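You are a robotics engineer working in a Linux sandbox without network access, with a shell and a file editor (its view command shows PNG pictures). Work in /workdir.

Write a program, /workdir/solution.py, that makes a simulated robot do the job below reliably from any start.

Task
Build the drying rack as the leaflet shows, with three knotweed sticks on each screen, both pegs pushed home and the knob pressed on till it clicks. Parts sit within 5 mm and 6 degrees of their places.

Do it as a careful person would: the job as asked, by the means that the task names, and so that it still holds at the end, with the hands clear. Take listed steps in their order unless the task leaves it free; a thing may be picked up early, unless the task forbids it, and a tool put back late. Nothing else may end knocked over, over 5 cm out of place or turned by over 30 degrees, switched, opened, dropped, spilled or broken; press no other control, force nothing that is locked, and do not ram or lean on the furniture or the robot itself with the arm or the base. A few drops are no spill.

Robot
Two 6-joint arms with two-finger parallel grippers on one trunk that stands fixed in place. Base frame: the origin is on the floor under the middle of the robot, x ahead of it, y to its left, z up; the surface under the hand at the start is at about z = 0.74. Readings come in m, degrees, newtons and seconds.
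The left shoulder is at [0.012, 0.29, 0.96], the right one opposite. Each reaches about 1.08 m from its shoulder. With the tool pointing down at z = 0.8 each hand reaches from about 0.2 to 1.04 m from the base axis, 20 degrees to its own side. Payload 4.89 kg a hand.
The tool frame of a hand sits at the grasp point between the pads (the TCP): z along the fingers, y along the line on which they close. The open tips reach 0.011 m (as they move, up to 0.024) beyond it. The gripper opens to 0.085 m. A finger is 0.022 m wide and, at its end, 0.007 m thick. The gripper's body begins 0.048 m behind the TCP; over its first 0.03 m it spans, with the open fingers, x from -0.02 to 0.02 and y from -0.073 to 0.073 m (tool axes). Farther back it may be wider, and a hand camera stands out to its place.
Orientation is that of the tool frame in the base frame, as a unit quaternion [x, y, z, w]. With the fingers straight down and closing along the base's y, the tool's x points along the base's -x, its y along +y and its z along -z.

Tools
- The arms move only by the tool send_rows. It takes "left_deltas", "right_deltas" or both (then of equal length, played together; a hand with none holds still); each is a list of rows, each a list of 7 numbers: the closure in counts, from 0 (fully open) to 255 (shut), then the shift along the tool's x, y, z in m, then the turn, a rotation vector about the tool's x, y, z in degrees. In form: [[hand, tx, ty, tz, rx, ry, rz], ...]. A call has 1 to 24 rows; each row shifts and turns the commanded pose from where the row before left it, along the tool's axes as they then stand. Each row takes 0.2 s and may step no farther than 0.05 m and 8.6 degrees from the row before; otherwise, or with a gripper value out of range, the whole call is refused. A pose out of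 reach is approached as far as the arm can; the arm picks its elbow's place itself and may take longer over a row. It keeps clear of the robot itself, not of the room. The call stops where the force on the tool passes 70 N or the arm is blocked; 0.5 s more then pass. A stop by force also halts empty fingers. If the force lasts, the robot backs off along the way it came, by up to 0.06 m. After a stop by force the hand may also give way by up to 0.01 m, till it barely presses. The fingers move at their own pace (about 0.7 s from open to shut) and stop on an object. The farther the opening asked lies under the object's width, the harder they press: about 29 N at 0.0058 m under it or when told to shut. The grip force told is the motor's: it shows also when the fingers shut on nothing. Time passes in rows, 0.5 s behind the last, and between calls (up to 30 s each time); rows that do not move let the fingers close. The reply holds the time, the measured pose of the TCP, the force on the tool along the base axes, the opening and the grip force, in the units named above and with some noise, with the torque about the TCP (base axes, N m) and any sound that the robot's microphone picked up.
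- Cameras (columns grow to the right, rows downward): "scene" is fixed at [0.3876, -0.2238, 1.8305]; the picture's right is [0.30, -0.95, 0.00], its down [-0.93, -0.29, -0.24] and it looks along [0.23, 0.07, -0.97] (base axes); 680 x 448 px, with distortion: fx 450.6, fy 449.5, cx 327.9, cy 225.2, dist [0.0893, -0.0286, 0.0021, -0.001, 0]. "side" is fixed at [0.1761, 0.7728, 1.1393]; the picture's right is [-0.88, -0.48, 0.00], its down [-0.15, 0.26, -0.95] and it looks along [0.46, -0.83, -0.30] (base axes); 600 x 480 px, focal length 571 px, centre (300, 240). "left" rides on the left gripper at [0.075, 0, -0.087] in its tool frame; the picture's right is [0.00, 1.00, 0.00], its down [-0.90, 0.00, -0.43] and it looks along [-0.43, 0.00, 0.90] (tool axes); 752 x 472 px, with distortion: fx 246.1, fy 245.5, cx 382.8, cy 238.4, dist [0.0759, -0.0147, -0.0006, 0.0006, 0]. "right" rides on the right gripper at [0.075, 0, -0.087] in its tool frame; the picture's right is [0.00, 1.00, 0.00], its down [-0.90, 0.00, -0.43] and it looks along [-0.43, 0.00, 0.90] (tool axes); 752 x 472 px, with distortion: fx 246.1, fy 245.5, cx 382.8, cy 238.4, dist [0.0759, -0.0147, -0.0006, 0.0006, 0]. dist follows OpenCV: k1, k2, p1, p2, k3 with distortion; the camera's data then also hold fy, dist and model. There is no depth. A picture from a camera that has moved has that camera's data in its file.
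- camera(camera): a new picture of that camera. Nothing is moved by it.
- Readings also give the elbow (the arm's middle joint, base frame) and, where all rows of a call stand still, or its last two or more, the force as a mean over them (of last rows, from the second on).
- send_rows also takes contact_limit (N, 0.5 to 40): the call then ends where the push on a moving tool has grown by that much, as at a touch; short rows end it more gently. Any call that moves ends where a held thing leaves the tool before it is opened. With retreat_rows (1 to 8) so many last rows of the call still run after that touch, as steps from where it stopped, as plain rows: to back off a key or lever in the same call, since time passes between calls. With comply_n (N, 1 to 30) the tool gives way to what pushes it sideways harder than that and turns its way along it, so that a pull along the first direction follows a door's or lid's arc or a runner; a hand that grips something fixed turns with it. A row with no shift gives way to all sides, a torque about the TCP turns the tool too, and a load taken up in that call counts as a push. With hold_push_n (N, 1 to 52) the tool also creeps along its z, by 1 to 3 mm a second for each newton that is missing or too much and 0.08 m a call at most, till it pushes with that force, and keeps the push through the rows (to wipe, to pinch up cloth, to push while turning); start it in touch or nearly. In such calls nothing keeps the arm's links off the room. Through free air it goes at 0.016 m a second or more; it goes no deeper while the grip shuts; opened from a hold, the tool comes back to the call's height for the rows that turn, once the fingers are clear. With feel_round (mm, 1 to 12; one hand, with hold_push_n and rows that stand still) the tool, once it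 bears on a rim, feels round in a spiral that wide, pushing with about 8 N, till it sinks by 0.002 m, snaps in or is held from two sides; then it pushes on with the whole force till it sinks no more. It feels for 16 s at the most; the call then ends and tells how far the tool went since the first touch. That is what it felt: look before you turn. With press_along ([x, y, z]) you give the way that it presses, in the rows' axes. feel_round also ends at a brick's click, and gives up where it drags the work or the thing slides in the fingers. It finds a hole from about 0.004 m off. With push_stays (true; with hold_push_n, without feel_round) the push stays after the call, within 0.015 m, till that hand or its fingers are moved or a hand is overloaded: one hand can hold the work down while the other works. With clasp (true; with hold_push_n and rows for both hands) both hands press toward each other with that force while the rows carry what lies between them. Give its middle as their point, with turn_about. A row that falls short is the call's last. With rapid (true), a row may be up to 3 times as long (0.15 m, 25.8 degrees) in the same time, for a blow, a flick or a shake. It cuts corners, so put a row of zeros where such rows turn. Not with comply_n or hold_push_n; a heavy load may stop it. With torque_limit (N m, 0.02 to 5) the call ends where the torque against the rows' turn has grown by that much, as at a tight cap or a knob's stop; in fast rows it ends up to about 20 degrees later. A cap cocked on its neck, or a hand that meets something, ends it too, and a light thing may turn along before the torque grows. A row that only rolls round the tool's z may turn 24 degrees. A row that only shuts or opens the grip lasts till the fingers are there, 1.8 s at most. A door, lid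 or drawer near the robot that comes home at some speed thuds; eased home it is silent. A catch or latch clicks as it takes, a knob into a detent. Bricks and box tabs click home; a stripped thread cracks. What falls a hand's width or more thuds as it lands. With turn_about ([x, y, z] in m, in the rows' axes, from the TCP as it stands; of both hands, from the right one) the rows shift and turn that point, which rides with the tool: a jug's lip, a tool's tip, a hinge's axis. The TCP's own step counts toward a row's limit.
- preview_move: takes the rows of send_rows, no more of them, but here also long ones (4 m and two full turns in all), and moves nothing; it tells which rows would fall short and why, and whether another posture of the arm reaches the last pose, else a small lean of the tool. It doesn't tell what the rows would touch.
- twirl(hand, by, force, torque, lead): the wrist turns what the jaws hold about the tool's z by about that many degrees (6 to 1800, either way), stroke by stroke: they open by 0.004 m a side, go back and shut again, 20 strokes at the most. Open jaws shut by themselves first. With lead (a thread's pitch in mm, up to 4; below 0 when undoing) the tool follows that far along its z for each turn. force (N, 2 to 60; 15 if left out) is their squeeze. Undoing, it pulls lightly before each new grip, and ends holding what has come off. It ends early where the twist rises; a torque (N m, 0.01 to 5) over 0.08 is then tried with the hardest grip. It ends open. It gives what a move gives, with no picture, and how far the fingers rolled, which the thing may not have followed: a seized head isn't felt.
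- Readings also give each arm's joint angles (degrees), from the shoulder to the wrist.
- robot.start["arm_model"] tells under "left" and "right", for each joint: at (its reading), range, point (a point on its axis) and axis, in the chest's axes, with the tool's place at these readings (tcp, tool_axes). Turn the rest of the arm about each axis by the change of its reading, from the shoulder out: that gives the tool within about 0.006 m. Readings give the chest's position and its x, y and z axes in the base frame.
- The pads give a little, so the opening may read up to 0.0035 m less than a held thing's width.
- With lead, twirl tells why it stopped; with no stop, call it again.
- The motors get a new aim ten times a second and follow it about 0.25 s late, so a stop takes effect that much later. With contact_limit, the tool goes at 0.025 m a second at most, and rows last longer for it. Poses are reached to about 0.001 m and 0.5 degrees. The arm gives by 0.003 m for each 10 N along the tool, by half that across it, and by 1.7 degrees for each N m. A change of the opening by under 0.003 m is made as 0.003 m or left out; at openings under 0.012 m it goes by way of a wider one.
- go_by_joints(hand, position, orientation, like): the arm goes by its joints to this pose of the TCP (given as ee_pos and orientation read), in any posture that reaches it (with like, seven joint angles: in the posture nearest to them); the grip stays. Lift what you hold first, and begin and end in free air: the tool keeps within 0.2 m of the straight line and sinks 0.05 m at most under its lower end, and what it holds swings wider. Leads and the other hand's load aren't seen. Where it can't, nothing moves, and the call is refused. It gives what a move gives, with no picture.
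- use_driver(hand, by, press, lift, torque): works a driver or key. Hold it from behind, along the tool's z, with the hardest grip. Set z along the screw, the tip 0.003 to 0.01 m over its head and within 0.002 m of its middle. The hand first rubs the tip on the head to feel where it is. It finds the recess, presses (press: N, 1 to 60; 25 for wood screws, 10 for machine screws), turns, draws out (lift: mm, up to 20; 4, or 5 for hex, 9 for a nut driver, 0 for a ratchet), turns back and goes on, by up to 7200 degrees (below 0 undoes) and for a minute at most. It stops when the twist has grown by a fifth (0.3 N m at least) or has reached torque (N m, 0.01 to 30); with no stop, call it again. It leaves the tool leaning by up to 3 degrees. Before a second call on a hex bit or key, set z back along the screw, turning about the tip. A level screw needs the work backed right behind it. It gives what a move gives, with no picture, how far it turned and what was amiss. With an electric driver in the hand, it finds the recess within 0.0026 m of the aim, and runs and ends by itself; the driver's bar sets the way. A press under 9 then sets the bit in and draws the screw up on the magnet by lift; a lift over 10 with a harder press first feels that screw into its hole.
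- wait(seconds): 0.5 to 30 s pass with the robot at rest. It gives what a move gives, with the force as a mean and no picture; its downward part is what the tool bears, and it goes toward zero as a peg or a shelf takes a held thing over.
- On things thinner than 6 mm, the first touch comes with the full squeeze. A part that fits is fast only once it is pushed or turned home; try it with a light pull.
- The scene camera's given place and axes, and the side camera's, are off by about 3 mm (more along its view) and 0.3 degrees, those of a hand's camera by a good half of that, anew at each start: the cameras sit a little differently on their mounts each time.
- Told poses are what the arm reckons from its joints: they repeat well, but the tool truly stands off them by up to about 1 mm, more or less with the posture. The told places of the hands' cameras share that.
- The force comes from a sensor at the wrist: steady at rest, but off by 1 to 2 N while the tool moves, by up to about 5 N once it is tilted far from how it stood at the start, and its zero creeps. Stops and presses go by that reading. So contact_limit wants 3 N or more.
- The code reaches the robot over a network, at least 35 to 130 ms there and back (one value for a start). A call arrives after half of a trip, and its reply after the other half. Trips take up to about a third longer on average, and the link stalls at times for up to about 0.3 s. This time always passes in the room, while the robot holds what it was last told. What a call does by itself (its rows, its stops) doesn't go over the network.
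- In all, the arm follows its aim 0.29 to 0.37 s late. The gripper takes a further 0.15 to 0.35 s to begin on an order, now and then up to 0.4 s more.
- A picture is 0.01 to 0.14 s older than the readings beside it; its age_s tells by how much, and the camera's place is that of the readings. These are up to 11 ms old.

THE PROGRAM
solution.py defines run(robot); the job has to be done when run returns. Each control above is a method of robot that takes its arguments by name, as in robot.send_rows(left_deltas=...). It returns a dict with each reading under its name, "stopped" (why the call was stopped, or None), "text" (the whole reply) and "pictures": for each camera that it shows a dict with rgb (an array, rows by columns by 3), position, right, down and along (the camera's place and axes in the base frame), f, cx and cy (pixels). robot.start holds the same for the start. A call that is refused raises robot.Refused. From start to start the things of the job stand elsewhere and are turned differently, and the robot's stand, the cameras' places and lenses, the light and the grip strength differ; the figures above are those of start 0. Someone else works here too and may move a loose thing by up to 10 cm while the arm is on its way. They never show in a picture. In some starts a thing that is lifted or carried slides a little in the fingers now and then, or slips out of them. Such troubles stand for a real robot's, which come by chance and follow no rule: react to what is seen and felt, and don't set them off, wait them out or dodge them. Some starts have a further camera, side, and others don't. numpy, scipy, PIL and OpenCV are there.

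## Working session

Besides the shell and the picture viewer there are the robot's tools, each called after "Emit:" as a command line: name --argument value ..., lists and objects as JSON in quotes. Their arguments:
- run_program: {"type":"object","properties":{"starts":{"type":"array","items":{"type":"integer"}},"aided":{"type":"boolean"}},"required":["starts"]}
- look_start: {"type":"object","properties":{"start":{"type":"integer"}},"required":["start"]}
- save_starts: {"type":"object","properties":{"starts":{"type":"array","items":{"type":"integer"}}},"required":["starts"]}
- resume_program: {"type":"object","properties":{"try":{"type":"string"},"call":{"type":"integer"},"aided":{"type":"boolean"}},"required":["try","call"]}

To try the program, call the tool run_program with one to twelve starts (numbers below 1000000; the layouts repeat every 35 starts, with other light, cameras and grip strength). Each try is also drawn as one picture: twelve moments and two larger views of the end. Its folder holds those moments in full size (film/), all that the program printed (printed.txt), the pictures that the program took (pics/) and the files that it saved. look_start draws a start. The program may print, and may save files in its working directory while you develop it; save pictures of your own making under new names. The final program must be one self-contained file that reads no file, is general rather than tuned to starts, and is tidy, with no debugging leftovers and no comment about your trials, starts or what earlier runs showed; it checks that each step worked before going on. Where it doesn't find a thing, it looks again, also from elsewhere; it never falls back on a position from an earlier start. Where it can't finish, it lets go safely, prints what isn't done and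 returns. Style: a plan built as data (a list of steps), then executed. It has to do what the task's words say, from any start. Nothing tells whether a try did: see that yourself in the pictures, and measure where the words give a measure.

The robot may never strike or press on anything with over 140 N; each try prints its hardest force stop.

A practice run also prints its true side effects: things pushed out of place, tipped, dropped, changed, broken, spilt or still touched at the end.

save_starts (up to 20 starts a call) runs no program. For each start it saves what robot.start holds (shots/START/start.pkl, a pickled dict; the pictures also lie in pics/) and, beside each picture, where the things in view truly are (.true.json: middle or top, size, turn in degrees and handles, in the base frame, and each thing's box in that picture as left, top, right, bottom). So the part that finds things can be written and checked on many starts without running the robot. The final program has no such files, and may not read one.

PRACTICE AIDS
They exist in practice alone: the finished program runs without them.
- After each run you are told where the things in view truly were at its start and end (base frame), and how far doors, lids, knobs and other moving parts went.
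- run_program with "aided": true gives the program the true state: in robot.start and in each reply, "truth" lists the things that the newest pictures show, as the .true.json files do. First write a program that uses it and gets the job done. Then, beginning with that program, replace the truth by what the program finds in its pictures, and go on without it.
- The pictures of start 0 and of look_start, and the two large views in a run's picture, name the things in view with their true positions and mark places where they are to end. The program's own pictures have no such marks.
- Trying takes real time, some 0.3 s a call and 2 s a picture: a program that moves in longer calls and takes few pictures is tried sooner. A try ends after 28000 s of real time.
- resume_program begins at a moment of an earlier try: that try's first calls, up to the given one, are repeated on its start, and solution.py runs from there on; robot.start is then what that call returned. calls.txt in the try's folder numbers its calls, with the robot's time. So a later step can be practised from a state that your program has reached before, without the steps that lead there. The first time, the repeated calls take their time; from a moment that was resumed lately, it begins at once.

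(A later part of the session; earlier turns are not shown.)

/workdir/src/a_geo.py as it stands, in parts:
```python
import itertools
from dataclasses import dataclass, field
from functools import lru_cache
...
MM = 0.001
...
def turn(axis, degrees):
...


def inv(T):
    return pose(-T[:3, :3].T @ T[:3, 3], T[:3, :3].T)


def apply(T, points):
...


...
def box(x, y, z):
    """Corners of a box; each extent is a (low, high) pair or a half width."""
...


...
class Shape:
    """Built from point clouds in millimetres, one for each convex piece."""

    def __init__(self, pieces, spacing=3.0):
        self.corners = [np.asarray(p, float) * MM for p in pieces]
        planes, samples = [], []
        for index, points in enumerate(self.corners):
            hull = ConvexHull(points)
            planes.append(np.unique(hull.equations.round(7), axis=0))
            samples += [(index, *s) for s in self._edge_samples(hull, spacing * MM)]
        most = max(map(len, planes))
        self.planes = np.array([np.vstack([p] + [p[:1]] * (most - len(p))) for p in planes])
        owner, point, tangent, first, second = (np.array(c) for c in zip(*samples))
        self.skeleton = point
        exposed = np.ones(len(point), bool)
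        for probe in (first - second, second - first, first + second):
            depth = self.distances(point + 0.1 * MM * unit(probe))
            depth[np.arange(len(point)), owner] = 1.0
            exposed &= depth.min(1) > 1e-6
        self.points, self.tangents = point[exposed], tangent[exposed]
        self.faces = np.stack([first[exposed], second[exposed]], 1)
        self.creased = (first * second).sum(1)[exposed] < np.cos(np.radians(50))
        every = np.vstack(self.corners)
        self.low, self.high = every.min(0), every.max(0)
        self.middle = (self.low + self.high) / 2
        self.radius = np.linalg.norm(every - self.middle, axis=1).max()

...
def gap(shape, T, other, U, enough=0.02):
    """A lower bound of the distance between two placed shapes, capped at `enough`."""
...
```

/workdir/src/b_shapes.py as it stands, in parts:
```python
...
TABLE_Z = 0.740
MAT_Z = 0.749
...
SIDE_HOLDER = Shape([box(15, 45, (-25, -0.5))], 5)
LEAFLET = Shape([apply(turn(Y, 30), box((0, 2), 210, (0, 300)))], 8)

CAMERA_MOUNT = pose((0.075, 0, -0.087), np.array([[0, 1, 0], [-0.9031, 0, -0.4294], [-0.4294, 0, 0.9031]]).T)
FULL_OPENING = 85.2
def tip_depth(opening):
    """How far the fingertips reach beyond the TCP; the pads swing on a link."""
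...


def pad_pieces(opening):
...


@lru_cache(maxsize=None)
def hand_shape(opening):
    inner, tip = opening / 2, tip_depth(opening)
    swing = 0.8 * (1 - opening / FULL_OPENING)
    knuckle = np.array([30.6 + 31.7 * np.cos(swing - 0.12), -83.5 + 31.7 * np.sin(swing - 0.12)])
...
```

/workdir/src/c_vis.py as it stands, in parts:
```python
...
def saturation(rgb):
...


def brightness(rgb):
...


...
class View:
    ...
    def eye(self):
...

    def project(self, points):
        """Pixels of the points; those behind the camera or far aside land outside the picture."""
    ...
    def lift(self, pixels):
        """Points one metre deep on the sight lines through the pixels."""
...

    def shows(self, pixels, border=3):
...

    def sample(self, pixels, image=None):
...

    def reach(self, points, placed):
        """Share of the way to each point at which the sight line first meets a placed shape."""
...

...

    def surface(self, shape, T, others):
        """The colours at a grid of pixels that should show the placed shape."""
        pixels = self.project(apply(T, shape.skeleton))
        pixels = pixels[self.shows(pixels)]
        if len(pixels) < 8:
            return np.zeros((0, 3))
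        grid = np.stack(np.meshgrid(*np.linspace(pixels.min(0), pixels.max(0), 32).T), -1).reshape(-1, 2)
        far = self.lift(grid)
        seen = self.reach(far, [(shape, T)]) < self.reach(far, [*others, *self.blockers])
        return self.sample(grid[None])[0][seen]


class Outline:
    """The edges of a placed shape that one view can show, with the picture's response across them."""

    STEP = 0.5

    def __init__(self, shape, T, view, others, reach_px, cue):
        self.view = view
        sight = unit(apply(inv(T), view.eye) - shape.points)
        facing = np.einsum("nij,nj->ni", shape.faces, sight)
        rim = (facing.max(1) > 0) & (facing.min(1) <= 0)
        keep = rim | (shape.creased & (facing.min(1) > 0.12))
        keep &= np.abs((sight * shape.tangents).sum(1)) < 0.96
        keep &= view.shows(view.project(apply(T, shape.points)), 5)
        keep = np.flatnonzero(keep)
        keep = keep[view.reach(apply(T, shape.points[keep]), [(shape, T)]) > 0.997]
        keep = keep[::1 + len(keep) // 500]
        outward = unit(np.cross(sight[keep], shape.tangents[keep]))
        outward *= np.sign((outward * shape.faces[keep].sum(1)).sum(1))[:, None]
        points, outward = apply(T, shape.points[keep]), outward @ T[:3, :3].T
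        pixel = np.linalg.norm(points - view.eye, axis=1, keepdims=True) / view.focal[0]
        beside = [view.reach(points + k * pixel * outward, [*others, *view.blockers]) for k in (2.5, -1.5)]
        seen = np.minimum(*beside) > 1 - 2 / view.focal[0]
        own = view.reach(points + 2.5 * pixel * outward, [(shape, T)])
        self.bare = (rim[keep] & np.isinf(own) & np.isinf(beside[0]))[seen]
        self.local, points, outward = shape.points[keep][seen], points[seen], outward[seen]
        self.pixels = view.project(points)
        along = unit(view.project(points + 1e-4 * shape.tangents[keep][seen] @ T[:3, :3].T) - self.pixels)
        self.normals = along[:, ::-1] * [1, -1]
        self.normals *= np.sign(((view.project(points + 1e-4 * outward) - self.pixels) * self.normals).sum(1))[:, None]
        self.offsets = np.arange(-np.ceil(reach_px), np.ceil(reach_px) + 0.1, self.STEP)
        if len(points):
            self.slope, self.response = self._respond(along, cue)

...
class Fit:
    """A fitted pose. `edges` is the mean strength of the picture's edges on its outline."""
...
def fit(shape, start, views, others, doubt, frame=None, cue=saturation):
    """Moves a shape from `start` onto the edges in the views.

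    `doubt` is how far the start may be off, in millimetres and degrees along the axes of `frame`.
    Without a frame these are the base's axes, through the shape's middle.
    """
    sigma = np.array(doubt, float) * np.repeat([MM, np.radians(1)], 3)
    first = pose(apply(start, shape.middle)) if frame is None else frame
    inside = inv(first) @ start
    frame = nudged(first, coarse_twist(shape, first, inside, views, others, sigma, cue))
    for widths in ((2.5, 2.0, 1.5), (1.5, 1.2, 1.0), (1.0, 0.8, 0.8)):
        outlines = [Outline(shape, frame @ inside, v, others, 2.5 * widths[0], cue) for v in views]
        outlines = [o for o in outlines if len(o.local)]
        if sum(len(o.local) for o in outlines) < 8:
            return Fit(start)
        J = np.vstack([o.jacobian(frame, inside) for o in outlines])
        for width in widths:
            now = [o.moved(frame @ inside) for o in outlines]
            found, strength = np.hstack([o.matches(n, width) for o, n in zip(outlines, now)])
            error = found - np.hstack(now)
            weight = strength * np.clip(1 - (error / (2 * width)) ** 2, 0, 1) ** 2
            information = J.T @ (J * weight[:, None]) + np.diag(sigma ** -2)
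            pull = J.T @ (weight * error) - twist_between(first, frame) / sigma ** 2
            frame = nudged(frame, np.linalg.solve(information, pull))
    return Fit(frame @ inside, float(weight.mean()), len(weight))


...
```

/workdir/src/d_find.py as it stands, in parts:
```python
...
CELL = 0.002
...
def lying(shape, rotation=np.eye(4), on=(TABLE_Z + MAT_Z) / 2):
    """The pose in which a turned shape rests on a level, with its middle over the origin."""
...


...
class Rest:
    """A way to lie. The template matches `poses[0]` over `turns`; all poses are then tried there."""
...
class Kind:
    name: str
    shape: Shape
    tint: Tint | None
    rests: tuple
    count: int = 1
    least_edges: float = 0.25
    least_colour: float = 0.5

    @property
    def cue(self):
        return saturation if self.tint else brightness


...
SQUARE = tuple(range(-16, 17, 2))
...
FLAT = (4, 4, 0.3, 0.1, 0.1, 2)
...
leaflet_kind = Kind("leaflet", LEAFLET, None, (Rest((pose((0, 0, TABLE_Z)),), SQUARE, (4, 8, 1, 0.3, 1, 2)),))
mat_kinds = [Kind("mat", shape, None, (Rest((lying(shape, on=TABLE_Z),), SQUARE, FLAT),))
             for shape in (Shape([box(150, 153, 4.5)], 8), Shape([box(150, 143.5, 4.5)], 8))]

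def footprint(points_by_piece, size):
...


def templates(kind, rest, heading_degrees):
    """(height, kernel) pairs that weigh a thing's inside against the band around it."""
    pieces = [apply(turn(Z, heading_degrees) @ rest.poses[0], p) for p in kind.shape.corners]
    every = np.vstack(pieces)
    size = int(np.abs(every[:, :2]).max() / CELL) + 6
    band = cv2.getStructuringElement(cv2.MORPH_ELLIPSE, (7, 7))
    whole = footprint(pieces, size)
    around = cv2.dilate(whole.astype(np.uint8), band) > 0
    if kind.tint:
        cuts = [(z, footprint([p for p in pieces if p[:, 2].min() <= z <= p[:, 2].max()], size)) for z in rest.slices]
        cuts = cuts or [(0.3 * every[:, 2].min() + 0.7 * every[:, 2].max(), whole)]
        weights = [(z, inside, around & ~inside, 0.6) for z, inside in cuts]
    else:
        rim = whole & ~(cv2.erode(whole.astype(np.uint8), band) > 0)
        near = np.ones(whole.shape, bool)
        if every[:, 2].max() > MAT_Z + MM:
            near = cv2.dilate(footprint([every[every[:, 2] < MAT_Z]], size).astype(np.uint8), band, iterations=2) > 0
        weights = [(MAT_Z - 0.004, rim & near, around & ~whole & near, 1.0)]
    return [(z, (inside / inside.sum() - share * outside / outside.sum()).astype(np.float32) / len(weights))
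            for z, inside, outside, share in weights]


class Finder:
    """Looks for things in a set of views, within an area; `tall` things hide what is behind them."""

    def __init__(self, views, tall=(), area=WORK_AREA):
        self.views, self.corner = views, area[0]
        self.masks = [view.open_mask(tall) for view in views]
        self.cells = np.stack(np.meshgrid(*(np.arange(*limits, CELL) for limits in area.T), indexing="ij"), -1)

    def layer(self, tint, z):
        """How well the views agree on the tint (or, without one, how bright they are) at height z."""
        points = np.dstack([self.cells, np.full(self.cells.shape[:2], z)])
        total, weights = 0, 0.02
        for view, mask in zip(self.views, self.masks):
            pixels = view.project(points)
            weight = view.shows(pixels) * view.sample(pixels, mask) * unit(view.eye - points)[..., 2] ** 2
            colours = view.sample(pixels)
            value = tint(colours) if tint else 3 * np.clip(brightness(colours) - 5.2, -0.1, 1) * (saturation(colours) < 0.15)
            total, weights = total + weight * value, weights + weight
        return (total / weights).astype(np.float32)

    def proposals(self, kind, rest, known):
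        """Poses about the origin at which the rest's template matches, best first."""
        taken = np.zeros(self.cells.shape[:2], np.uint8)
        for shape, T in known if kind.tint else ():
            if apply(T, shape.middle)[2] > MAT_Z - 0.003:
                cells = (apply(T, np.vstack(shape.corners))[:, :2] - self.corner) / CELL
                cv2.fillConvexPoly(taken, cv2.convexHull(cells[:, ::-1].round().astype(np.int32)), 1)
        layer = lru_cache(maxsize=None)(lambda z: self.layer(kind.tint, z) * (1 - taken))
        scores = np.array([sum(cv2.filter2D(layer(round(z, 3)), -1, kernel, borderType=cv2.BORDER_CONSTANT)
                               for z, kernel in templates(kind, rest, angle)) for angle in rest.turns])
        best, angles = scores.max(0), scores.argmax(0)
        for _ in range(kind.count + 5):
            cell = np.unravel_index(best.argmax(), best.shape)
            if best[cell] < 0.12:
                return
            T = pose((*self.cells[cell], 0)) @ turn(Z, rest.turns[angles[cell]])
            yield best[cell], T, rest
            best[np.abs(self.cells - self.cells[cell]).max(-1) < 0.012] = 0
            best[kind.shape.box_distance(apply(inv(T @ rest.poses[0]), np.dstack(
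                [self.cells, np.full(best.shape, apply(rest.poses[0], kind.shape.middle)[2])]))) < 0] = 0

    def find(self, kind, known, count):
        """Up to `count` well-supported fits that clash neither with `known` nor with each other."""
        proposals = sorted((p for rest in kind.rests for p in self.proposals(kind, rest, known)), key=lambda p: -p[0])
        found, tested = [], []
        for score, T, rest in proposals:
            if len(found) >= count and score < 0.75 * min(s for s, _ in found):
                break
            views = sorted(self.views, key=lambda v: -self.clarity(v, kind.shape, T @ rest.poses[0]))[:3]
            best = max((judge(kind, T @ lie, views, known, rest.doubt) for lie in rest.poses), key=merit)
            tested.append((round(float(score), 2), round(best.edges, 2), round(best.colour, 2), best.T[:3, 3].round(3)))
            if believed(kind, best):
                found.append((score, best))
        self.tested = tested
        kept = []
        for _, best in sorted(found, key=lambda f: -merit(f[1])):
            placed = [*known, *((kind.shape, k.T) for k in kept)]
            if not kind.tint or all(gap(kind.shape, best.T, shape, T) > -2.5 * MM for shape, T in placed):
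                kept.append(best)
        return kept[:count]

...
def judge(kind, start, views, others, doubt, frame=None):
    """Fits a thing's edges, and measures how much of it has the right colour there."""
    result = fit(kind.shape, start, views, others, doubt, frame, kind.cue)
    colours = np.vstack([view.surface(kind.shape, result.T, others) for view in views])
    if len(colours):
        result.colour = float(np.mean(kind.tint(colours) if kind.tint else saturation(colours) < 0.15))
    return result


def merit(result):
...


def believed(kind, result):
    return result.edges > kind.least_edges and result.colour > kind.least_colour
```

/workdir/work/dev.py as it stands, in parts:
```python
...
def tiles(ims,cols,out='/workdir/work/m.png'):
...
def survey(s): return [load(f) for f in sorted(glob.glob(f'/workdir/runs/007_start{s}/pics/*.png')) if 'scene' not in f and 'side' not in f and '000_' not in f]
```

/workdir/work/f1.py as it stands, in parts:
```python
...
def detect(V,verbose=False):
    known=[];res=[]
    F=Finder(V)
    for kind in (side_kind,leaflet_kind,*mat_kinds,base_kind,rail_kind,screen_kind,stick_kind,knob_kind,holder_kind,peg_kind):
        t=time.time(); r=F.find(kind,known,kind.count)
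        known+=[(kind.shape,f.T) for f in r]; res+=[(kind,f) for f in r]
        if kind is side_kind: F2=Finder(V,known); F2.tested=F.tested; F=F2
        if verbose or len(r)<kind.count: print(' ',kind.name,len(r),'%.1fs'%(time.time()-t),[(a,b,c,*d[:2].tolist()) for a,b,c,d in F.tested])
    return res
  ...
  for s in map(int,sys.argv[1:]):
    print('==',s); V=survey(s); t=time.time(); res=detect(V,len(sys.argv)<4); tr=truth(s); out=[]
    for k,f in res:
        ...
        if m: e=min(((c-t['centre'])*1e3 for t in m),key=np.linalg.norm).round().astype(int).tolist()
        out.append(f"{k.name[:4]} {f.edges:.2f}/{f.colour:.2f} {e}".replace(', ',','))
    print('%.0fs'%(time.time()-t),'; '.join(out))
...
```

View /workdir/work/m.png

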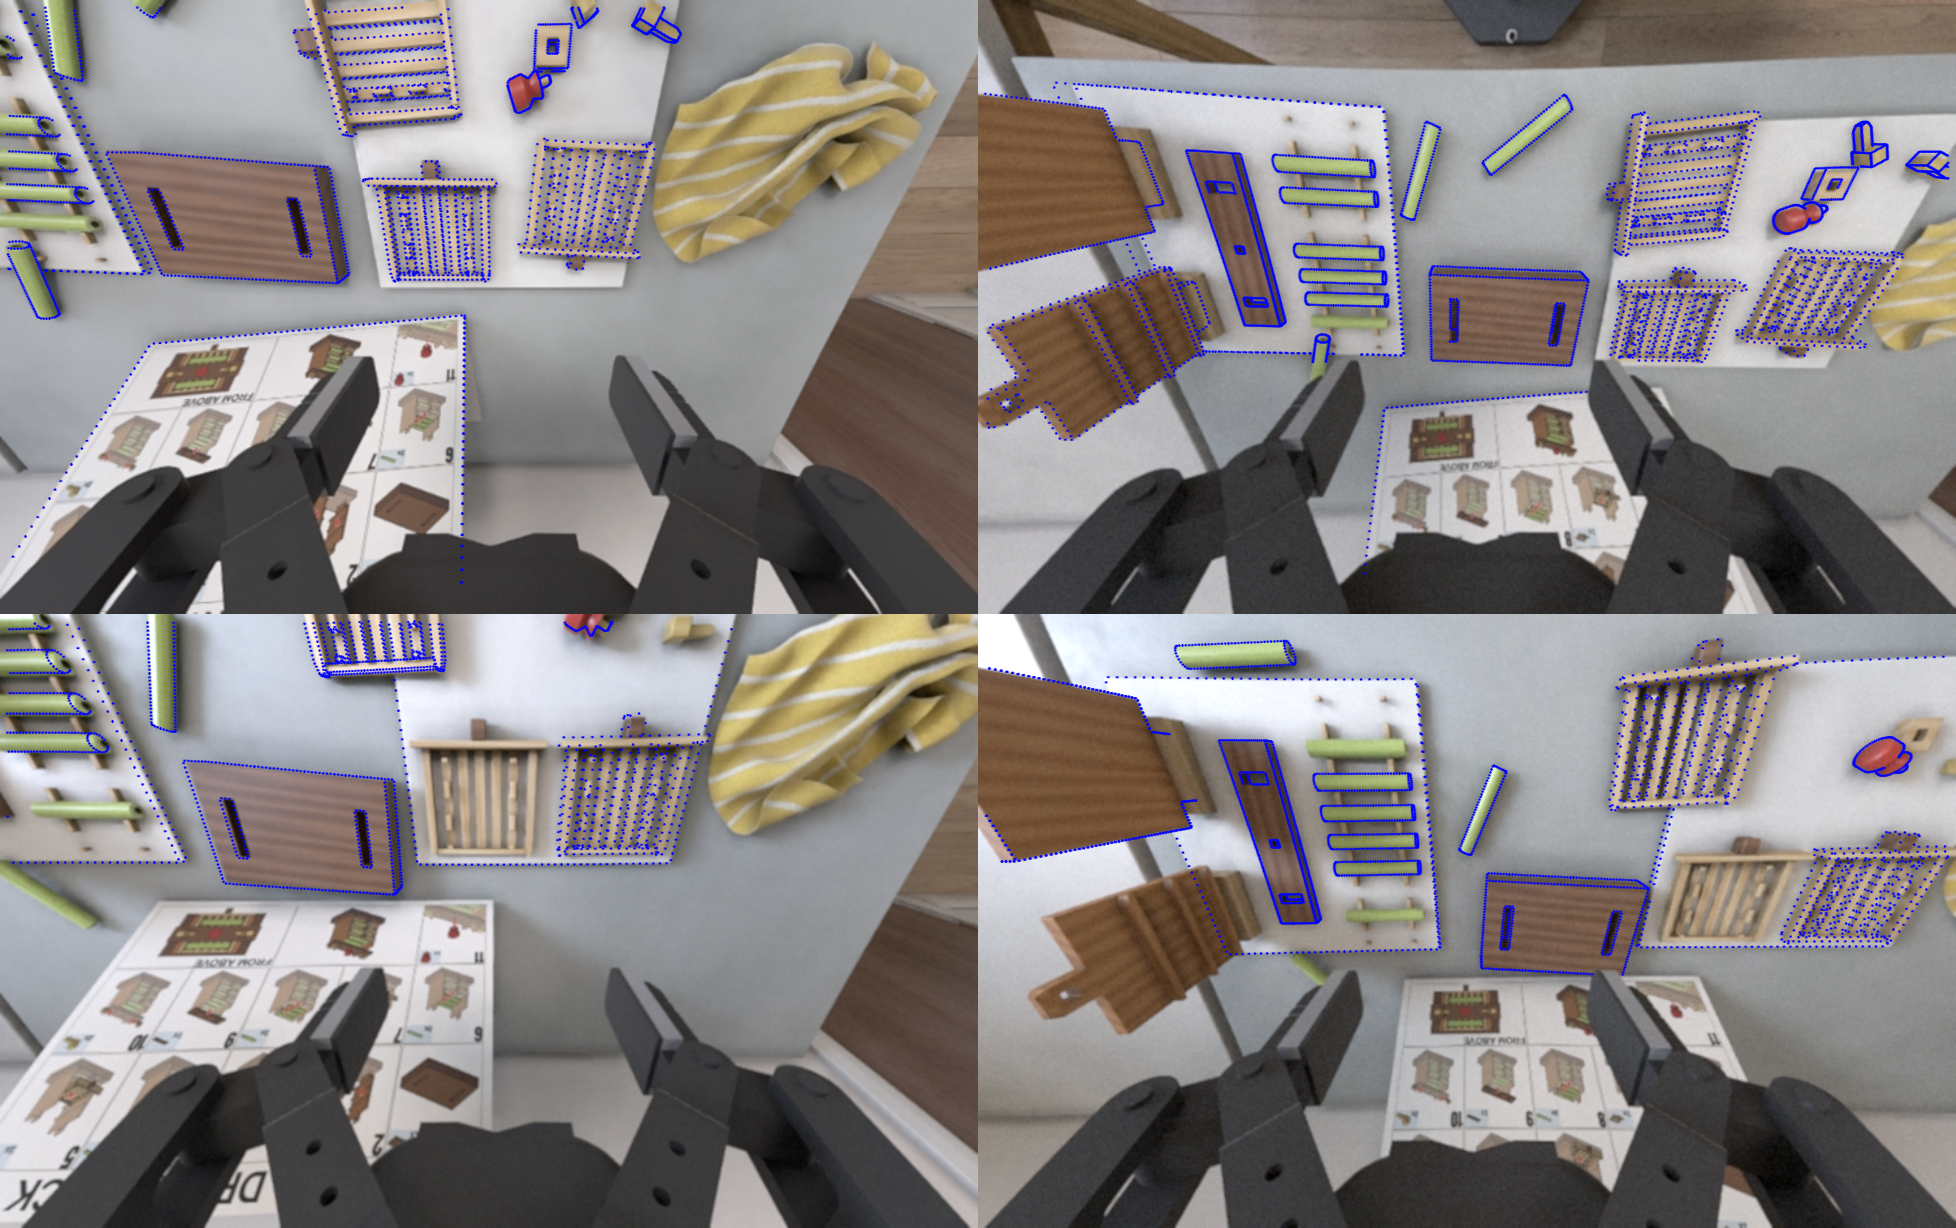

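```bash
cd /workdir; python - <<'EOF'
import re
p='src/a_geo.py'; s=open(p).read()
s=s.replace("        self.skeleton = point\n","        self.skeleton = np.vstack([point, [p.mean(0) for p in self.corners]])\n")
open(p,'w').write(s)
p='src/c_vis.py'; s=open(p).read()
a=s.index("    def surface(self"); b=s.index("class Outline")
s=s[:a]+'''    def patches(self, shape, T, others):
        """The colours where the placed shape should show, and those of the free ground around it."""
        pixels = self.project(apply(T, shape.skeleton))
        pixels = pixels[self.shows(pixels)]
        if len(pixels) < 8:
            return np.zeros((0, 3)), np.zeros((0, 3))
        rim = 0.012 * self.focal[0] / np.linalg.norm(apply(T, shape.middle) - self.eye)
        grid = np.stack(np.meshgrid(*np.linspace(pixels.min(0) - rim, pixels.max(0) + rim, 40).T), -1).reshape(-1, 2)
        grid = grid[self.shows(grid)]
        far, colours = self.lift(grid), self.sample(grid[None])[0]
        own = self.reach(far, [(shape, T)])
        rest = self.reach(far, [*((s, U) for s, U in others if not s.plain), *self.blockers])
        return colours[own < rest], colours[np.isinf(own) & np.isinf(rest)]


'''+s[b:]
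s=s.replace("""        beside = [view.reach(points + k * pixel * outward, [*others, *view.blockers]) for k in (2.5, -1.5)]""",
"""        others = [*((s, U) for s, U in others if not s.plain), *view.blockers]
        beside = [view.reach(points + k * pixel * outward, others) for k in (2.5, -1.5)]""")
s=s.replace("""    return Fit(frame @ inside, float(weight.mean()), len(weight))""","""    return Fit(frame @ inside, float(np.mean(strength * np.exp(-0.5 * (error / 1.2) ** 2))), len(weight))""")
s+='''

def calibrated_mount(views):
    """Where a hand's camera really sits, from views in which that hand is wide open."""
    seen = [copy.copy(view) for view in views]
    for view in seen:
        view.T, view.blockers = CAMERA_MOUNT, []
    pads = fit(OPEN_PADS, np.eye(4), seen, [], (1.5, 1.5, 1.5, 0.01, 0.01, 0.01), cue=darkness)
    return inv(pads.T) @ CAMERA_MOUNT
'''
open(p,'w').write(s)
p='src/a_geo.py'; s=open(p).read()
s=s.replace("import itertools\n","import copy\nimport itertools\n")
s=s.replace('''    """Built from point clouds in millimetres, one for each convex piece."""

    def __init__(self, pieces, spacing=3.0):
''','''    """Built from point clouds in millimetres, one for each convex piece. A plain one is mere ground in pictures."""

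    def __init__(self, pieces, spacing=3.0, plain=False):
        self.plain = plain
''')
open(p,'w').write(s)
p='src/b_shapes.py'; s=open(p).read()
s=s.replace("(0, 300)))], 8)","(0, 300)))], 8, plain=True)\nMATS = [Shape([box(150, half, 4.5)], 8, plain=True) for half in (153, 143.5)]")
s=s.replace("\n\n@lru_cache(maxsize=None)\ndef hand_shape","\n\nOPEN_PADS = Shape([p + (0.15, 0, 0.5) for p in pad_pieces(FULL_OPENING)], 1)\n\n\n@lru_cache(maxsize=None)\ndef hand_shape")
open(p,'w').write(s)
p='src/d_find.py'; s=open(p).read()
s=s.replace('''mat_kinds = [Kind("mat", shape, None, (Rest((lying(shape, on=TABLE_Z),), SQUARE, FLAT),))
             for shape in (Shape([box(150, 153, 4.5)], 8), Shape([box(150, 143.5, 4.5)], 8))]''','''mat_kinds = [Kind("mat", shape, None, (Rest((lying(shape, on=TABLE_Z),), SQUARE, FLAT),)) for shape in MATS]''')
s=s.replace("weights = [(z, inside, around & ~inside, 0.6) for z, inside in cuts]","weights = [(z, inside, around & ~inside, 0.6 if rest.slices else 1.0) for z, inside in cuts]")
s=s.replace("    around = cv2.dilate(whole.astype(np.uint8), band) > 0\n","    around = cv2.dilate(whole.astype(np.uint8), band, iterations=2 if size < 20 else 1) > 0\n").replace("CELL) + 6","CELL) + 8")
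s=s.replace('''            value = tint(colours) if tint else 3 * np.clip(brightness(colours) - 5.2, -0.1, 1) * (saturation(colours) < 0.15)
''','''            if tint:
                value = tint(colours)
            else:
                level = brightness(colours)
                value = np.tanh((level - cv2.GaussianBlur(level, (0, 0), 3)) / 0.03) * (saturation(colours) < 0.15)
''').replace("(or, without one, how bright they are)","(or, without one, on pale borders)")
s=s.replace('''            if apply(T, shape.middle)[2] > MAT_Z - 0.003:''','''            if not shape.plain:''')
s=s.replace('''    colours = np.vstack([view.surface(kind.shape, result.T, others) for view in views])
    if len(colours):
        result.colour = float(np.mean(kind.tint(colours) if kind.tint else saturation(colours) < 0.15))
''','''    own, around = (np.vstack(c) for c in zip(*(view.patches(kind.shape, result.T, others) for view in views)))
    if len(own) and kind.tint:
        result.colour = float(kind.tint(own).mean() - kind.tint(around).sum() / (len(around) + 1))
    elif len(own):
        result.colour = float(np.mean(saturation(own) < 0.15))
''').replace("measures how much of it has the right colour there","measures how well its colour stands out there")
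s=s.replace("if not kind.tint or all(gap(kind.shape, best.T, shape, T) > -2.5 * MM for shape, T in placed):","if all(shape.plain or gap(kind.shape, best.T, shape, T) > -3 * MM for shape, T in placed):")
s=s.replace("least_colour: float = 0.5","least_colour: float = 0.4")
open(p,'w').write(s)
EOF
cd work; cat >> dev.py <<'EOF'
def calib(V):
    for h in ('left','right'):
        W=[v for v in V if h in v.name]
        if W:
            m=calibrated_mount(W)
            for v in W: v.T=v.T@inv(CAMERA_MOUNT)@m
    return V
EOF
sed -i 's/V=survey(s); t=time/V=calib(survey(s)); t=time/' f1.py; python -c "
from dev import *
print(tip_depth(85.2),tip_depth(16),tip_depth(45))"; (python f1.py 0 1 2 3 4 5 > o1.txt &  python f1.py 6 7 8 9 10 11 >o2.txt; wait); cat o1.txt o2.txt
```

```text
11.014202253363628 24.449891209644598 21.96034934386789
== 0
40s side 0.51/0.75 [1,-1,1]; side 0.48/0.75 [1,-1,2]; leaf 0.83/0.82 ; mat 0.67/0.69 ; mat 0.74/0.63 ; base 0.65/0.90 [0,0,-1]; rail 0.72/0.87 [1,-1,1]; scre 0.57/0.82 [-1,0,-1]; scre 0.56/0.77 [0,0,-1]; scre 0.55/0.74 [-1,-1,0]; stic 0.69/0.92 [0,0,-1]; stic 0.67/0.88 [1,-2,0]; stic 0.64/0.86 [0,-1,1]; stic 0.64/0.86 [0,-1,0]; stic 0.68/0.80 [1,-1,-1]; stic 0.62/0.84 [0,-1,-1]; stic 0.62/0.85 [0,-1,-1]; stic 0.60/0.87 [1,-1,-1]; stic 0.63/0.78 [0,-1,-1]; knob 0.62/0.71 ; knob 0.56/0.72 ; peg 0.68/0.83 ; peg 0.61/0.79 
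== 1
  base 0 2.4s [(0.42, 0.15, 0.44, 0.71, -0.152), (0.37, 0.13, 0.22, 0.957, 0.581), (0.34, 0.16, 0.34, 0.643, -0.159), (0.27, 0.03, 0.12, 0.877, 0.577), (0.27, 0.1, 0.03, 0.345, 0.522), (0.27, 0.1, 0.33, 0.612, -0.465)]
  stick 8 3.2s [(0.84, 0.51, 0.88, 0.547, -0.355), (0.8, 0.54, 0.83, 0.61, -0.355), (0.79, 0.55, 0.87, 0.579, -0.356), (0.79, 0.52, 0.86, 0.673, -0.355), (0.76, 0.5, 0.85, 0.641, -0.355), (0.73, 0.66, 0.94, 0.498, -0.26), (0.62, 0.66, 0.93, 0.617, -0.26), (0.59, 0.33, 0.75, 0.785, -0.284), (0.43, 0.28, 0.52, 0.579, -0.309), (0.38, 0.31, 0.42, 0.548, -0.403), (0.35, 0.23, 0.39, 0.548, -0.308), (0.35, 0.22, 0.4, 0.673, -0.309), (0.35, 0.27, 0.3, 0.61, -0.411), (0.34, 0.29, 0.38, 0.579, -0.406)]
35s side 0.54/0.79 [0,0,1]; side 0.51/0.81 [1,-9,-1]; leaf 0.76/0.83 ; mat 0.64/0.67 ; mat 0.67/0.66 ; rail 0.68/0.90 [0,1,1]; scre 0.50/0.77 [1,1,-1]; scre 0.48/0.74 [2,0,0]; scre 0.46/0.77 [0,0,-1]; stic 0.66/0.94 [0,1,0]; stic 0.66/0.93 [1,0,1]; stic 0.55/0.87 [1,-1,-2]; stic 0.54/0.83 [1,0,-3]; stic 0.51/0.88 [0,0,-3]; stic 0.52/0.86 [2,0,-1]; stic 0.50/0.85 [1,0,-2]; stic 0.33/0.75 [1,0,2]; knob 0.79/0.78 ; knob 0.38/0.71 ; peg 0.47/0.79 ; peg 0.46/0.80 
== 2
  stick 8 3.2s [(0.85, 0.63, 0.91, 0.516, -0.306), (0.85, 0.59, 0.92, 0.578, -0.306), (0.82, 0.59, 0.82, 0.671, -0.305), (0.8, 0.56, 0.88, 0.64, -0.306), (0.79, 0.53, 0.83, 0.733, -0.305), (0.76, 0.62, 0.79, 0.702, -0.306), (0.65, 0.47, 0.88, 0.796, -0.264), (0.55, 0.63, 0.86, 0.502, -0.225), (0.4, 0.29, 0.51, 0.516, -0.262), (0.38, 0.28, 0.38, 0.578, -0.356), (0.38, 0.33, 0.42, 0.517, -0.351), (0.37, 0.23, 0.41, 0.578, -0.257), (0.36, 0.32, 0.35, 0.672, -0.353), (0.36, 0.28, 0.36, 0.642, -0.359)]
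34s side 0.51/0.83 [1,0,2]; side 0.26/0.48 [5,24,3]; leaf 0.89/0.82 ; mat 0.68/0.65 ; mat 0.73/0.66 ; base 0.59/0.80 [0,-1,-2]; rail 0.77/0.93 [0,0,1]; scre 0.55/0.78 [0,-1,-2]; scre 0.53/0.75 [-1,0,-2]; scre 0.50/0.76 [0,1,-3]; stic 0.63/0.91 [0,-1,0]; stic 0.59/0.92 [0,-1,1]; stic 0.63/0.86 [0,-1,3]; stic 0.56/0.88 [0,-1,-1]; stic 0.62/0.79 [0,-1,-1]; stic 0.59/0.82 [0,0,-2]; stic 0.53/0.83 [0,0,0]; stic 0.47/0.88 [-2,-1,0]; knob 0.70/0.77 ; knob 0.43/0.77 ; peg 0.58/0.81 ; peg 0.50/0.83 
== 3
  knob holder 0 1.7s [(0.51, 0.08, -0.0, 0.301, 0.602), (0.47, 0.14, 0.19, 0.394, 0.602), (0.36, 0.21, 0.37, 1.018, -0.011), (0.33, 0.03, 0.04, 0.29, 0.376), (0.31, 0.17, 0.34, 0.548, 0.221), (0.31, 0.16, 0.34, 1.001, -0.012)]
31s side 0.43/0.79 [1,1,1]; side 0.46/0.73 [0,0,1]; leaf 0.79/0.80 ; mat 0.65/0.64 ; mat 0.71/0.63 ; base 0.53/0.91 [0,1,0]; rail 0.69/0.89 [1,0,0]; scre 0.48/0.81 [-1,0,0]; scre 0.41/0.77 [-2,-1,2]; scre 0.42/0.76 [-1,0,1]; stic 0.54/0.92 [-1,0,1]; stic 0.52/0.89 [-1,0,-1]; stic 0.50/0.90 [0,0,1]; stic 0.46/0.91 [0,0,0]; stic 0.44/0.86 [0,0,-1]; stic 0.48/0.76 [0,0,-2]; stic 0.46/0.78 [0,-2,-4]; stic 0.48/0.72 [0,0,-1]; stic 0.43/0.80 [1,0,-2]; knob 0.71/0.85 ; peg 0.56/0.79 ; peg 0.48/0.68 
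== 4
36s side 0.51/0.74 [3,0,0]; side 0.46/0.75 [2,1,1]; leaf 0.72/0.79 ; mat 0.56/0.72 ; mat 0.77/0.69 ; base 0.50/0.91 [2,1,0]; rail 0.71/0.88 [1,1,0]; scre 0.52/0.77 [2,1,0]; scre 0.48/0.78 [3,0,-1]; scre 0.47/0.77 [1,1,0]; stic 0.49/0.89 [1,0,-1]; stic 0.51/0.81 [0,1,-4]; stic 0.46/0.89 [0,1,-1]; stic 0.50/0.80 [2,2,-1]; stic 0.50/0.77 [4,1,-1]; stic 0.47/0.76 [2,1,0]; stic 0.45/0.77 [2,1,-2]; stic 0.45/0.77 [3,1,0]; stic 0.39/0.76 [1,2,4]; knob 0.60/0.70 ; knob 0.39/0.71 ; peg 0.51/0.79 ; peg 0.47/0.77 
== 5
33s side 0.49/0.75 [2,-1,1]; side 0.46/0.79 [2,0,2]; leaf 0.78/0.79 ; mat 0.66/0.65 ; mat 0.76/0.64 ; base 0.62/0.90 [2,0,-1]; rail 0.73/0.91 [2,-1,0]; scre 0.53/0.84 [1,0,-1]; scre 0.52/0.83 [1,1,-2]; scre 0.51/0.81 [0,1,-2]; stic 0.56/0.91 [2,-1,-1]; stic 0.56/0.88 [1,-1,-3]; stic 0.54/0.91 [2,-1,-1]; stic 0.52/0.90 [2,0,-1]; stic 0.51/0.88 [1,-1,-1]; stic 0.56/0.79 [2,-1,-2]; stic 0.50/0.83 [1,-1,-1]; stic 0.47/0.88 [2,0,-1]; stic 0.46/0.82 [2,0,-1]; knob 0.78/0.81 ; knob 0.46/0.77 ; peg 0.56/0.83 ; peg 0.52/0.85 
== 6
  base 0 1.8s [(0.39, 0.16, 0.38, 0.753, -0.015), (0.38, 0.15, 0.37, 0.751, -0.08), (0.28, 0.17, 0.05, 0.352, 0.555), (0.26, 0.11, 0.3, 0.682, -0.376), (0.25, 0.14, 0.21, 0.364, -0.41), (0.25, 0.08, 0.07, 0.362, 0.375)]
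37s side 0.49/0.71 [-2,0,-2]; side 0.43/0.63 [0,1,-2]; leaf 0.79/0.78 ; mat 0.61/0.69 ; mat 0.71/0.62 ; rail 0.75/0.90 [-2,1,-2]; scre 0.55/0.82 [-1,2,1]; scre 0.52/0.78 [-2,1,0]; scre 0.48/0.78 [-3,1,2]; stic 0.52/0.86 [-2,2,-2]; stic 0.54/0.83 [-2,1,-2]; stic 0.49/0.89 [-2,2,-2]; stic 0.48/0.90 [-2,1,3]; stic 0.51/0.78 [-2,1,-2]; stic 0.48/0.76 [-1,2,-3]; stic 0.51/0.65 [-2,1,-1]; stic 0.47/0.72 [-2,1,4]; stic 0.44/0.68 [-2,1,-1]; knob 0.48/0.72 ; knob 0.42/0.80 ; peg 0.49/0.80 ; peg 0.34/0.56 
== 7
  base 0 2.0s [(0.37, 0.15, 0.35, 0.694, -0.171), (0.36, 0.05, 0.13, 0.959, 0.58), (0.35, 0.19, 0.45, 0.619, -0.181), (0.27, 0.04, 0.09, 0.876, 0.577), (0.27, 0.11, 0.31, 0.568, -0.461), (0.27, 0.05, 0.06, 0.807, 0.583)]
37s side 0.59/0.79 [1,0,1]; side 0.55/0.80 [2,-8,1]; leaf 0.89/0.82 ; mat 0.73/0.65 ; mat 0.71/0.59 ; rail 0.70/0.86 [1,0,1]; scre 0.64/0.77 [1,1,-1]; scre 0.59/0.80 [1,0,-1]; scre 0.59/0.78 [1,1,0]; stic 0.72/0.87 [2,0,1]; stic 0.68/0.89 [1,0,2]; stic 0.66/0.91 [1,-1,0]; stic 0.68/0.87 [2,0,0]; stic 0.69/0.84 [3,0,0]; stic 0.69/0.80 [2,0,-2]; stic 0.61/0.88 [1,0,1]; stic 0.61/0.86 [1,0,-1]; stic 0.57/0.78 [1,0,-1]; knob 0.77/0.78 ; knob 0.53/0.76 ; peg 0.60/0.87 ; peg 0.62/0.80 
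== 8
  base 0 2.0s [(0.4, 0.18, 0.45, 0.788, -0.037), (0.4, 0.21, 0.47, 0.723, -0.028), (0.31, 0.35, 0.27, 0.31, -0.667), (0.28, 0.12, 0.34, 0.661, -0.323), (0.25, 0.07, 0.0, 0.331, 0.52), (0.25, 0.05, 0.19, 0.333, -0.408)]
31s side 0.57/0.76 [1,0,0]; side 0.52/0.69 [2,0,0]; leaf 0.85/0.82 ; mat 0.67/0.62 ; mat 0.73/0.67 ; rail 0.72/0.88 [1,0,0]; scre 0.53/0.77 [0,0,0]; scre 0.53/0.73 [0,0,0]; scre 0.52/0.74 [-1,-1,2]; stic 0.66/0.90 [1,0,0]; stic 0.67/0.86 [1,0,-1]; stic 0.68/0.84 [1,1,-1]; stic 0.63/0.87 [1,0,-2]; stic 0.61/0.88 [0,1,2]; stic 0.66/0.80 [1,1,-1]; stic 0.59/0.87 [0,1,-1]; stic 0.55/0.91 [1,0,0]; stic 0.53/0.92 [0,-1,0]; knob 0.65/0.66 ; knob 0.57/0.76 ; peg 0.65/0.84 ; peg 0.54/0.70 
== 9
35s side 0.58/0.77 [1,0,1]; side 0.51/0.74 [1,0,1]; leaf 0.86/0.76 ; mat 0.69/0.61 ; mat 0.82/0.63 ; base 0.63/0.91 [0,0,-2]; rail 0.81/0.90 [0,0,0]; scre 0.60/0.82 [0,1,-2]; scre 0.58/0.77 [0,0,-2]; scre 0.55/0.79 [1,1,-2]; stic 0.68/0.88 [0,0,-1]; stic 0.65/0.90 [0,0,-1]; stic 0.61/0.89 [0,0,-2]; stic 0.60/0.89 [0,0,-1]; stic 0.63/0.84 [0,1,-2]; stic 0.63/0.84 [0,1,-2]; stic 0.53/0.92 [0,1,-1]; stic 0.54/0.86 [-4,-1,1]; stic 0.55/0.81 [0,1,-2]; knob 0.72/0.73 ; knob 0.54/0.82 ; peg 0.62/0.89 ; peg 0.60/0.88 
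== 10
  base 0 2.4s [(0.38, 0.12, 0.42, 0.701, 0.042), (0.33, 0.1, 0.24, 0.669, -0.039), (0.24, 0.09, 0.31, 0.563, -0.324), (0.23, 0.02, 0.18, 0.339, 0.52), (0.21, 0.03, 0.26, 0.315, 0.426), (0.16, 0.09, 0.04, 0.345, 0.342)]
36s side 0.52/0.79 [0,-1,0]; side 0.56/0.66 [0,-1,0]; leaf 0.85/0.81 ; mat 0.66/0.62 ; mat 0.76/0.60 ; rail 0.72/0.81 [0,-1,0]; scre 0.49/0.76 [0,1,0]; scre 0.50/0.67 [-1,0,1]; scre 0.46/0.71 [-1,-1,2]; stic 0.56/0.90 [-1,0,0]; stic 0.54/0.85 [0,-1,-1]; stic 0.54/0.85 [-1,0,0]; stic 0.51/0.88 [0,0,0]; stic 0.52/0.86 [0,-1,-2]; stic 0.58/0.76 [-1,0,-2]; stic 0.53/0.79 [-1,0,-1]; stic 0.49/0.83 [-1,0,-1]; stic 0.51/0.79 [-1,0,-1]; knob 0.73/0.80 ; knob 0.37/0.80 ; peg 0.51/0.73 ; peg 0.39/0.76 
== 11
37s side 0.55/0.78 [-1,0,-1]; side 0.52/0.77 [-1,-10,-2]; leaf 0.86/0.77 ; mat 0.64/0.65 ; mat 0.68/0.65 ; base 0.64/0.89 [1,0,-3]; rail 0.70/0.88 [-1,0,-1]; scre 0.59/0.80 [1,0,-3]; scre 0.55/0.81 [2,1,-4]; scre 0.53/0.74 [1,0,-3]; stic 0.58/0.95 [0,-1,-3]; stic 0.58/0.94 [-1,0,-2]; stic 0.55/0.90 [-1,-1,-4]; stic 0.52/0.91 [0,-1,-3]; stic 0.55/0.85 [0,-1,-3]; stic 0.53/0.88 [0,-1,-1]; stic 0.52/0.89 [0,-1,-4]; stic 0.52/0.87 [0,-1,-5]; stic 0.49/0.75 [-1,0,3]; knob 0.77/0.78 ; knob 0.51/0.80 ; peg 0.61/0.83 ; peg 0.58/0.85 
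```

```bash
cd /workdir/work; cat > f2.py <<'EOF'
from dev import *
ims=[]
V=calib(survey(10)); F=Finder(V); ims.append(F.layer(DARK_WOOD,0.762))
print([ (z,k.shape) for z,k in templates(base_kind,base_kind.rests[0],0)])
V=calib(survey(2)); F=Finder(V)
for z in (0.785,0.85,0.91): ims.append(F.layer(side_kind.tint,z))
F.find(side_kind,[],2); print(F.tested)
tiles([(255*i[::-1,::-1]).astype(np.uint8) for i in ims],2)
EOF
python f2.py
```

```text
[(np.float64(0.7624), (111, 111))]
[(0.56, 0.51, 0.83, array([ 0.686, -0.491,  0.776])), (0.52, 0.28, 0.42, array([ 0.365, -0.48 ,  0.775])), (0.51, 0.35, 0.78, array([ 0.686, -0.486,  0.776])), (0.45, 0.36, 0.78, array([ 0.685, -0.485,  0.777])), (0.42, 0.26, 0.48, array([ 0.542, -0.467,  0.777])), (0.41, 0.13, 0.32, array([ 0.498, -0.468,  0.775])), (0.4, 0.21, 0.21, array([ 0.495, -0.447,  0.776]))]
```

View /workdir/work/m.png

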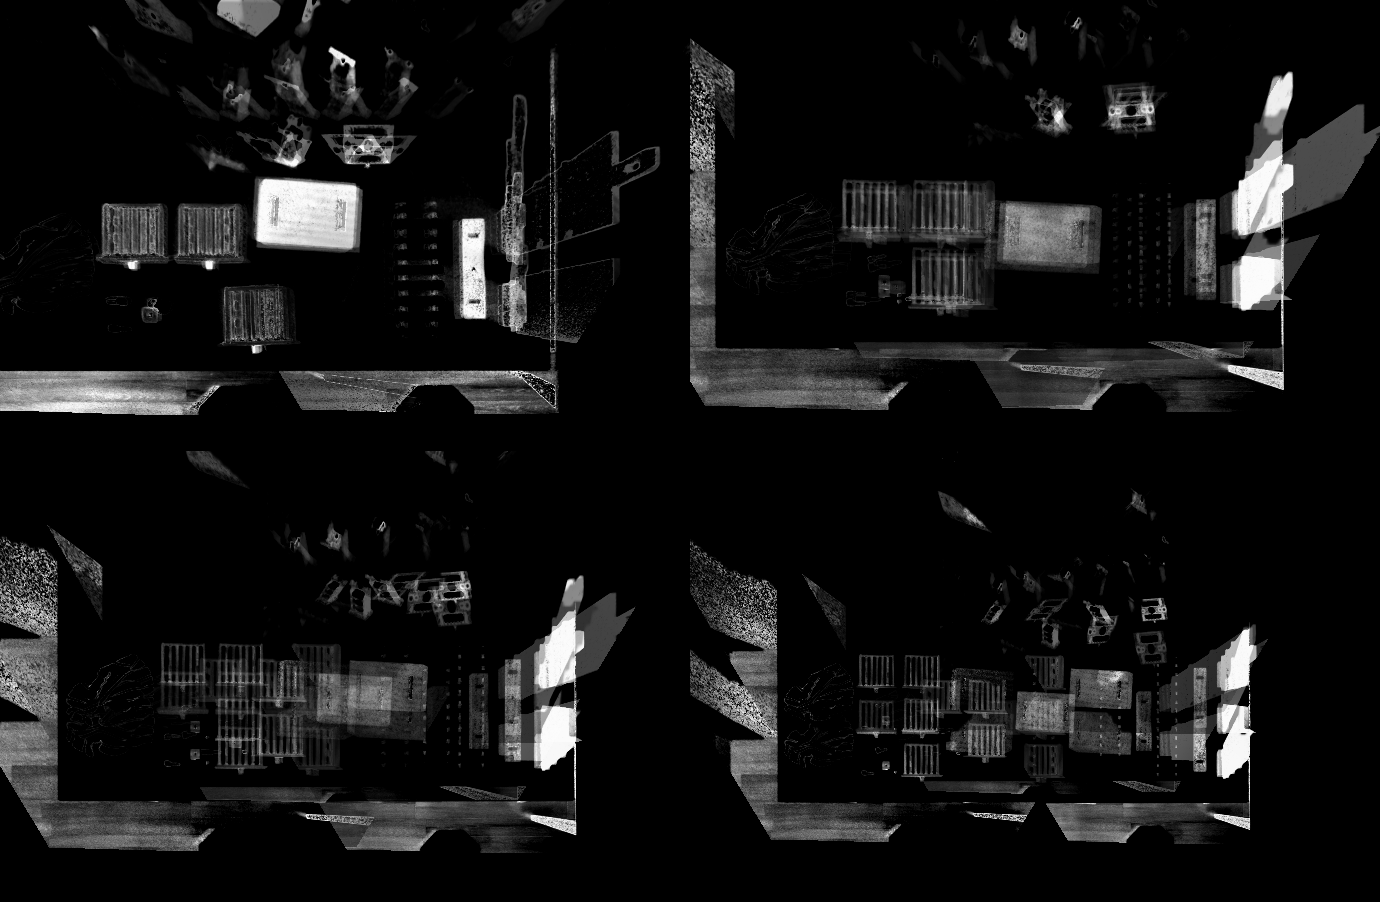

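```bash
cd /workdir; python - <<'EOF'
p='src/d_find.py'; s=open(p).read()
a=s.index("def templates"); b=s.index("class Finder")
s=s[:a]+'''def grown(mask, cells):
    disc = cv2.getStructuringElement(cv2.MORPH_ELLIPSE, (2 * cells + 1,) * 2)
    return cv2.dilate(mask.astype(np.uint8), disc) > 0


def templates(kind, rest, heading_degrees):
    """(height, kernel) pairs that weigh a thing's inside against a band around it."""
    pieces = [apply(turn(Z, heading_degrees) @ rest.poses[0], p) for p in kind.shape.corners]
    every = np.vstack(pieces)
    low, high = every[:, 2].min(), every[:, 2].max()
    size = int(np.abs(every[:, :2]).max() / CELL) + 10
    whole = footprint(pieces, size)
    if rest.slices:
        cuts = [(z, footprint([p for p in pieces if p[:, 2].min() <= z <= p[:, 2].max()], size)) for z in rest.slices]
        bands = [(z, cut, grown(whole, 4) & ~cut) for z, cut in cuts]
    elif kind.tint:
        blur = int(0.3 * (high - low) / CELL)
        bands = [(0.3 * low + 0.7 * high, whole, grown(whole, blur + 4) & ~grown(whole, blur))]
    else:
        grounded = grown(footprint([every[every[:, 2] < MAT_Z + MM]], size), 6)
        bands = [(MAT_Z - 0.004, whole & grown(~whole, 3) & grounded, grown(whole, 3) & ~whole & grounded)]
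    return [(z, (inside / inside.sum() - 0.85 * outside / outside.sum()).astype(np.float32) / len(bands))
            for z, inside, outside in bands]


'''+s[b:]
s=s.replace('''    least_edges: float = 0.25
    least_colour: float = 0.4
''','')
s=s.replace('''def believed(kind, result):
    return result.edges > kind.least_edges and result.colour > kind.least_colour
''','''def believed(result):
    return result.edges > 0.27 and merit(result) > 0.17
''').replace("believed(kind, best)","believed(best)")
open(p,'w').write(s)
EOF
cd work; python - <<'EOF'
s=open('f1.py').read()
s=s.replace("""        out.append(f"{k.name[:4]} {f.edges:.2f}/{f.colour:.2f} {e}".replace(', ',','))""","""        if merit(f)<0.3 or (m and max(map(abs,e))>4): out.append(f"{k.name[:4]} {f.edges:.2f}/{f.colour:.2f} {e}".replace(', ',','))""")
s=s.replace("[(a,b,c,*d[:2].tolist()) for a,b,c,d in F.tested])","[(a,b,c,*d[:2].tolist()) for a,b,c,d in F.tested][-4:])")
open('f1.py','w').write(s)
EOF
(python f1.py 0 1 2 3 4 5 > o1.txt &  python f1.py 6 7 8 9 10 11 >o2.txt; wait); cat o1.txt o2.txt
```

```text
== 0
39s 
== 1
  stick 8 3.9s [(0.42, 0.31, 0.42, 0.548, -0.403), (0.42, 0.47, 0.8, 0.629, -0.254), (0.42, 0.51, 0.77, 0.605, -0.265), (0.41, 0.29, 0.35, 0.612, -0.305)]
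38s side 0.51/0.81 [1,-9,-1]; leaf 0.31/0.71 ; stic 0.33/0.75 [1,0,2]; knob 0.38/0.71 
== 2
  side 1 7.6s [(0.31, 0.2, 0.17, 0.37, 0.001), (0.31, 0.16, 0.06, 0.582, -0.447), (0.31, 0.26, 0.48, 0.542, -0.467), (0.31, 0.36, 0.78, 0.685, -0.485)]
  stick 8 4.1s [(0.42, 0.22, 0.48, 0.806, -0.217), (0.42, 0.28, 0.38, 0.578, -0.356), (0.41, 0.3, 0.69, 0.796, -0.285), (0.41, 0.32, 0.35, 0.672, -0.353)]
36s 
== 3
  knob holder 0 2.2s [(0.43, 0.21, 0.37, 1.018, -0.011), (0.43, 0.03, 0.04, 0.291, 0.378), (0.4, 0.03, 0.0, 0.291, 0.402), (0.4, 0.03, 0.02, 0.29, 0.362)]
37s 
== 4
39s leaf 0.29/0.71 ; knob 0.39/0.70 
== 5
35s 
== 6
39s side 0.43/0.63 [0,1,-2]; peg 0.36/0.50 
== 7
40s side 0.55/0.80 [2,-8,1]
== 8
38s 
== 9
37s 
== 10
36s knob 0.37/0.80 ; peg 0.39/0.76 
== 11
40s side 0.52/0.77 [-1,-10,-2]; stic 0.52/0.87 [0,-1,-5]
```

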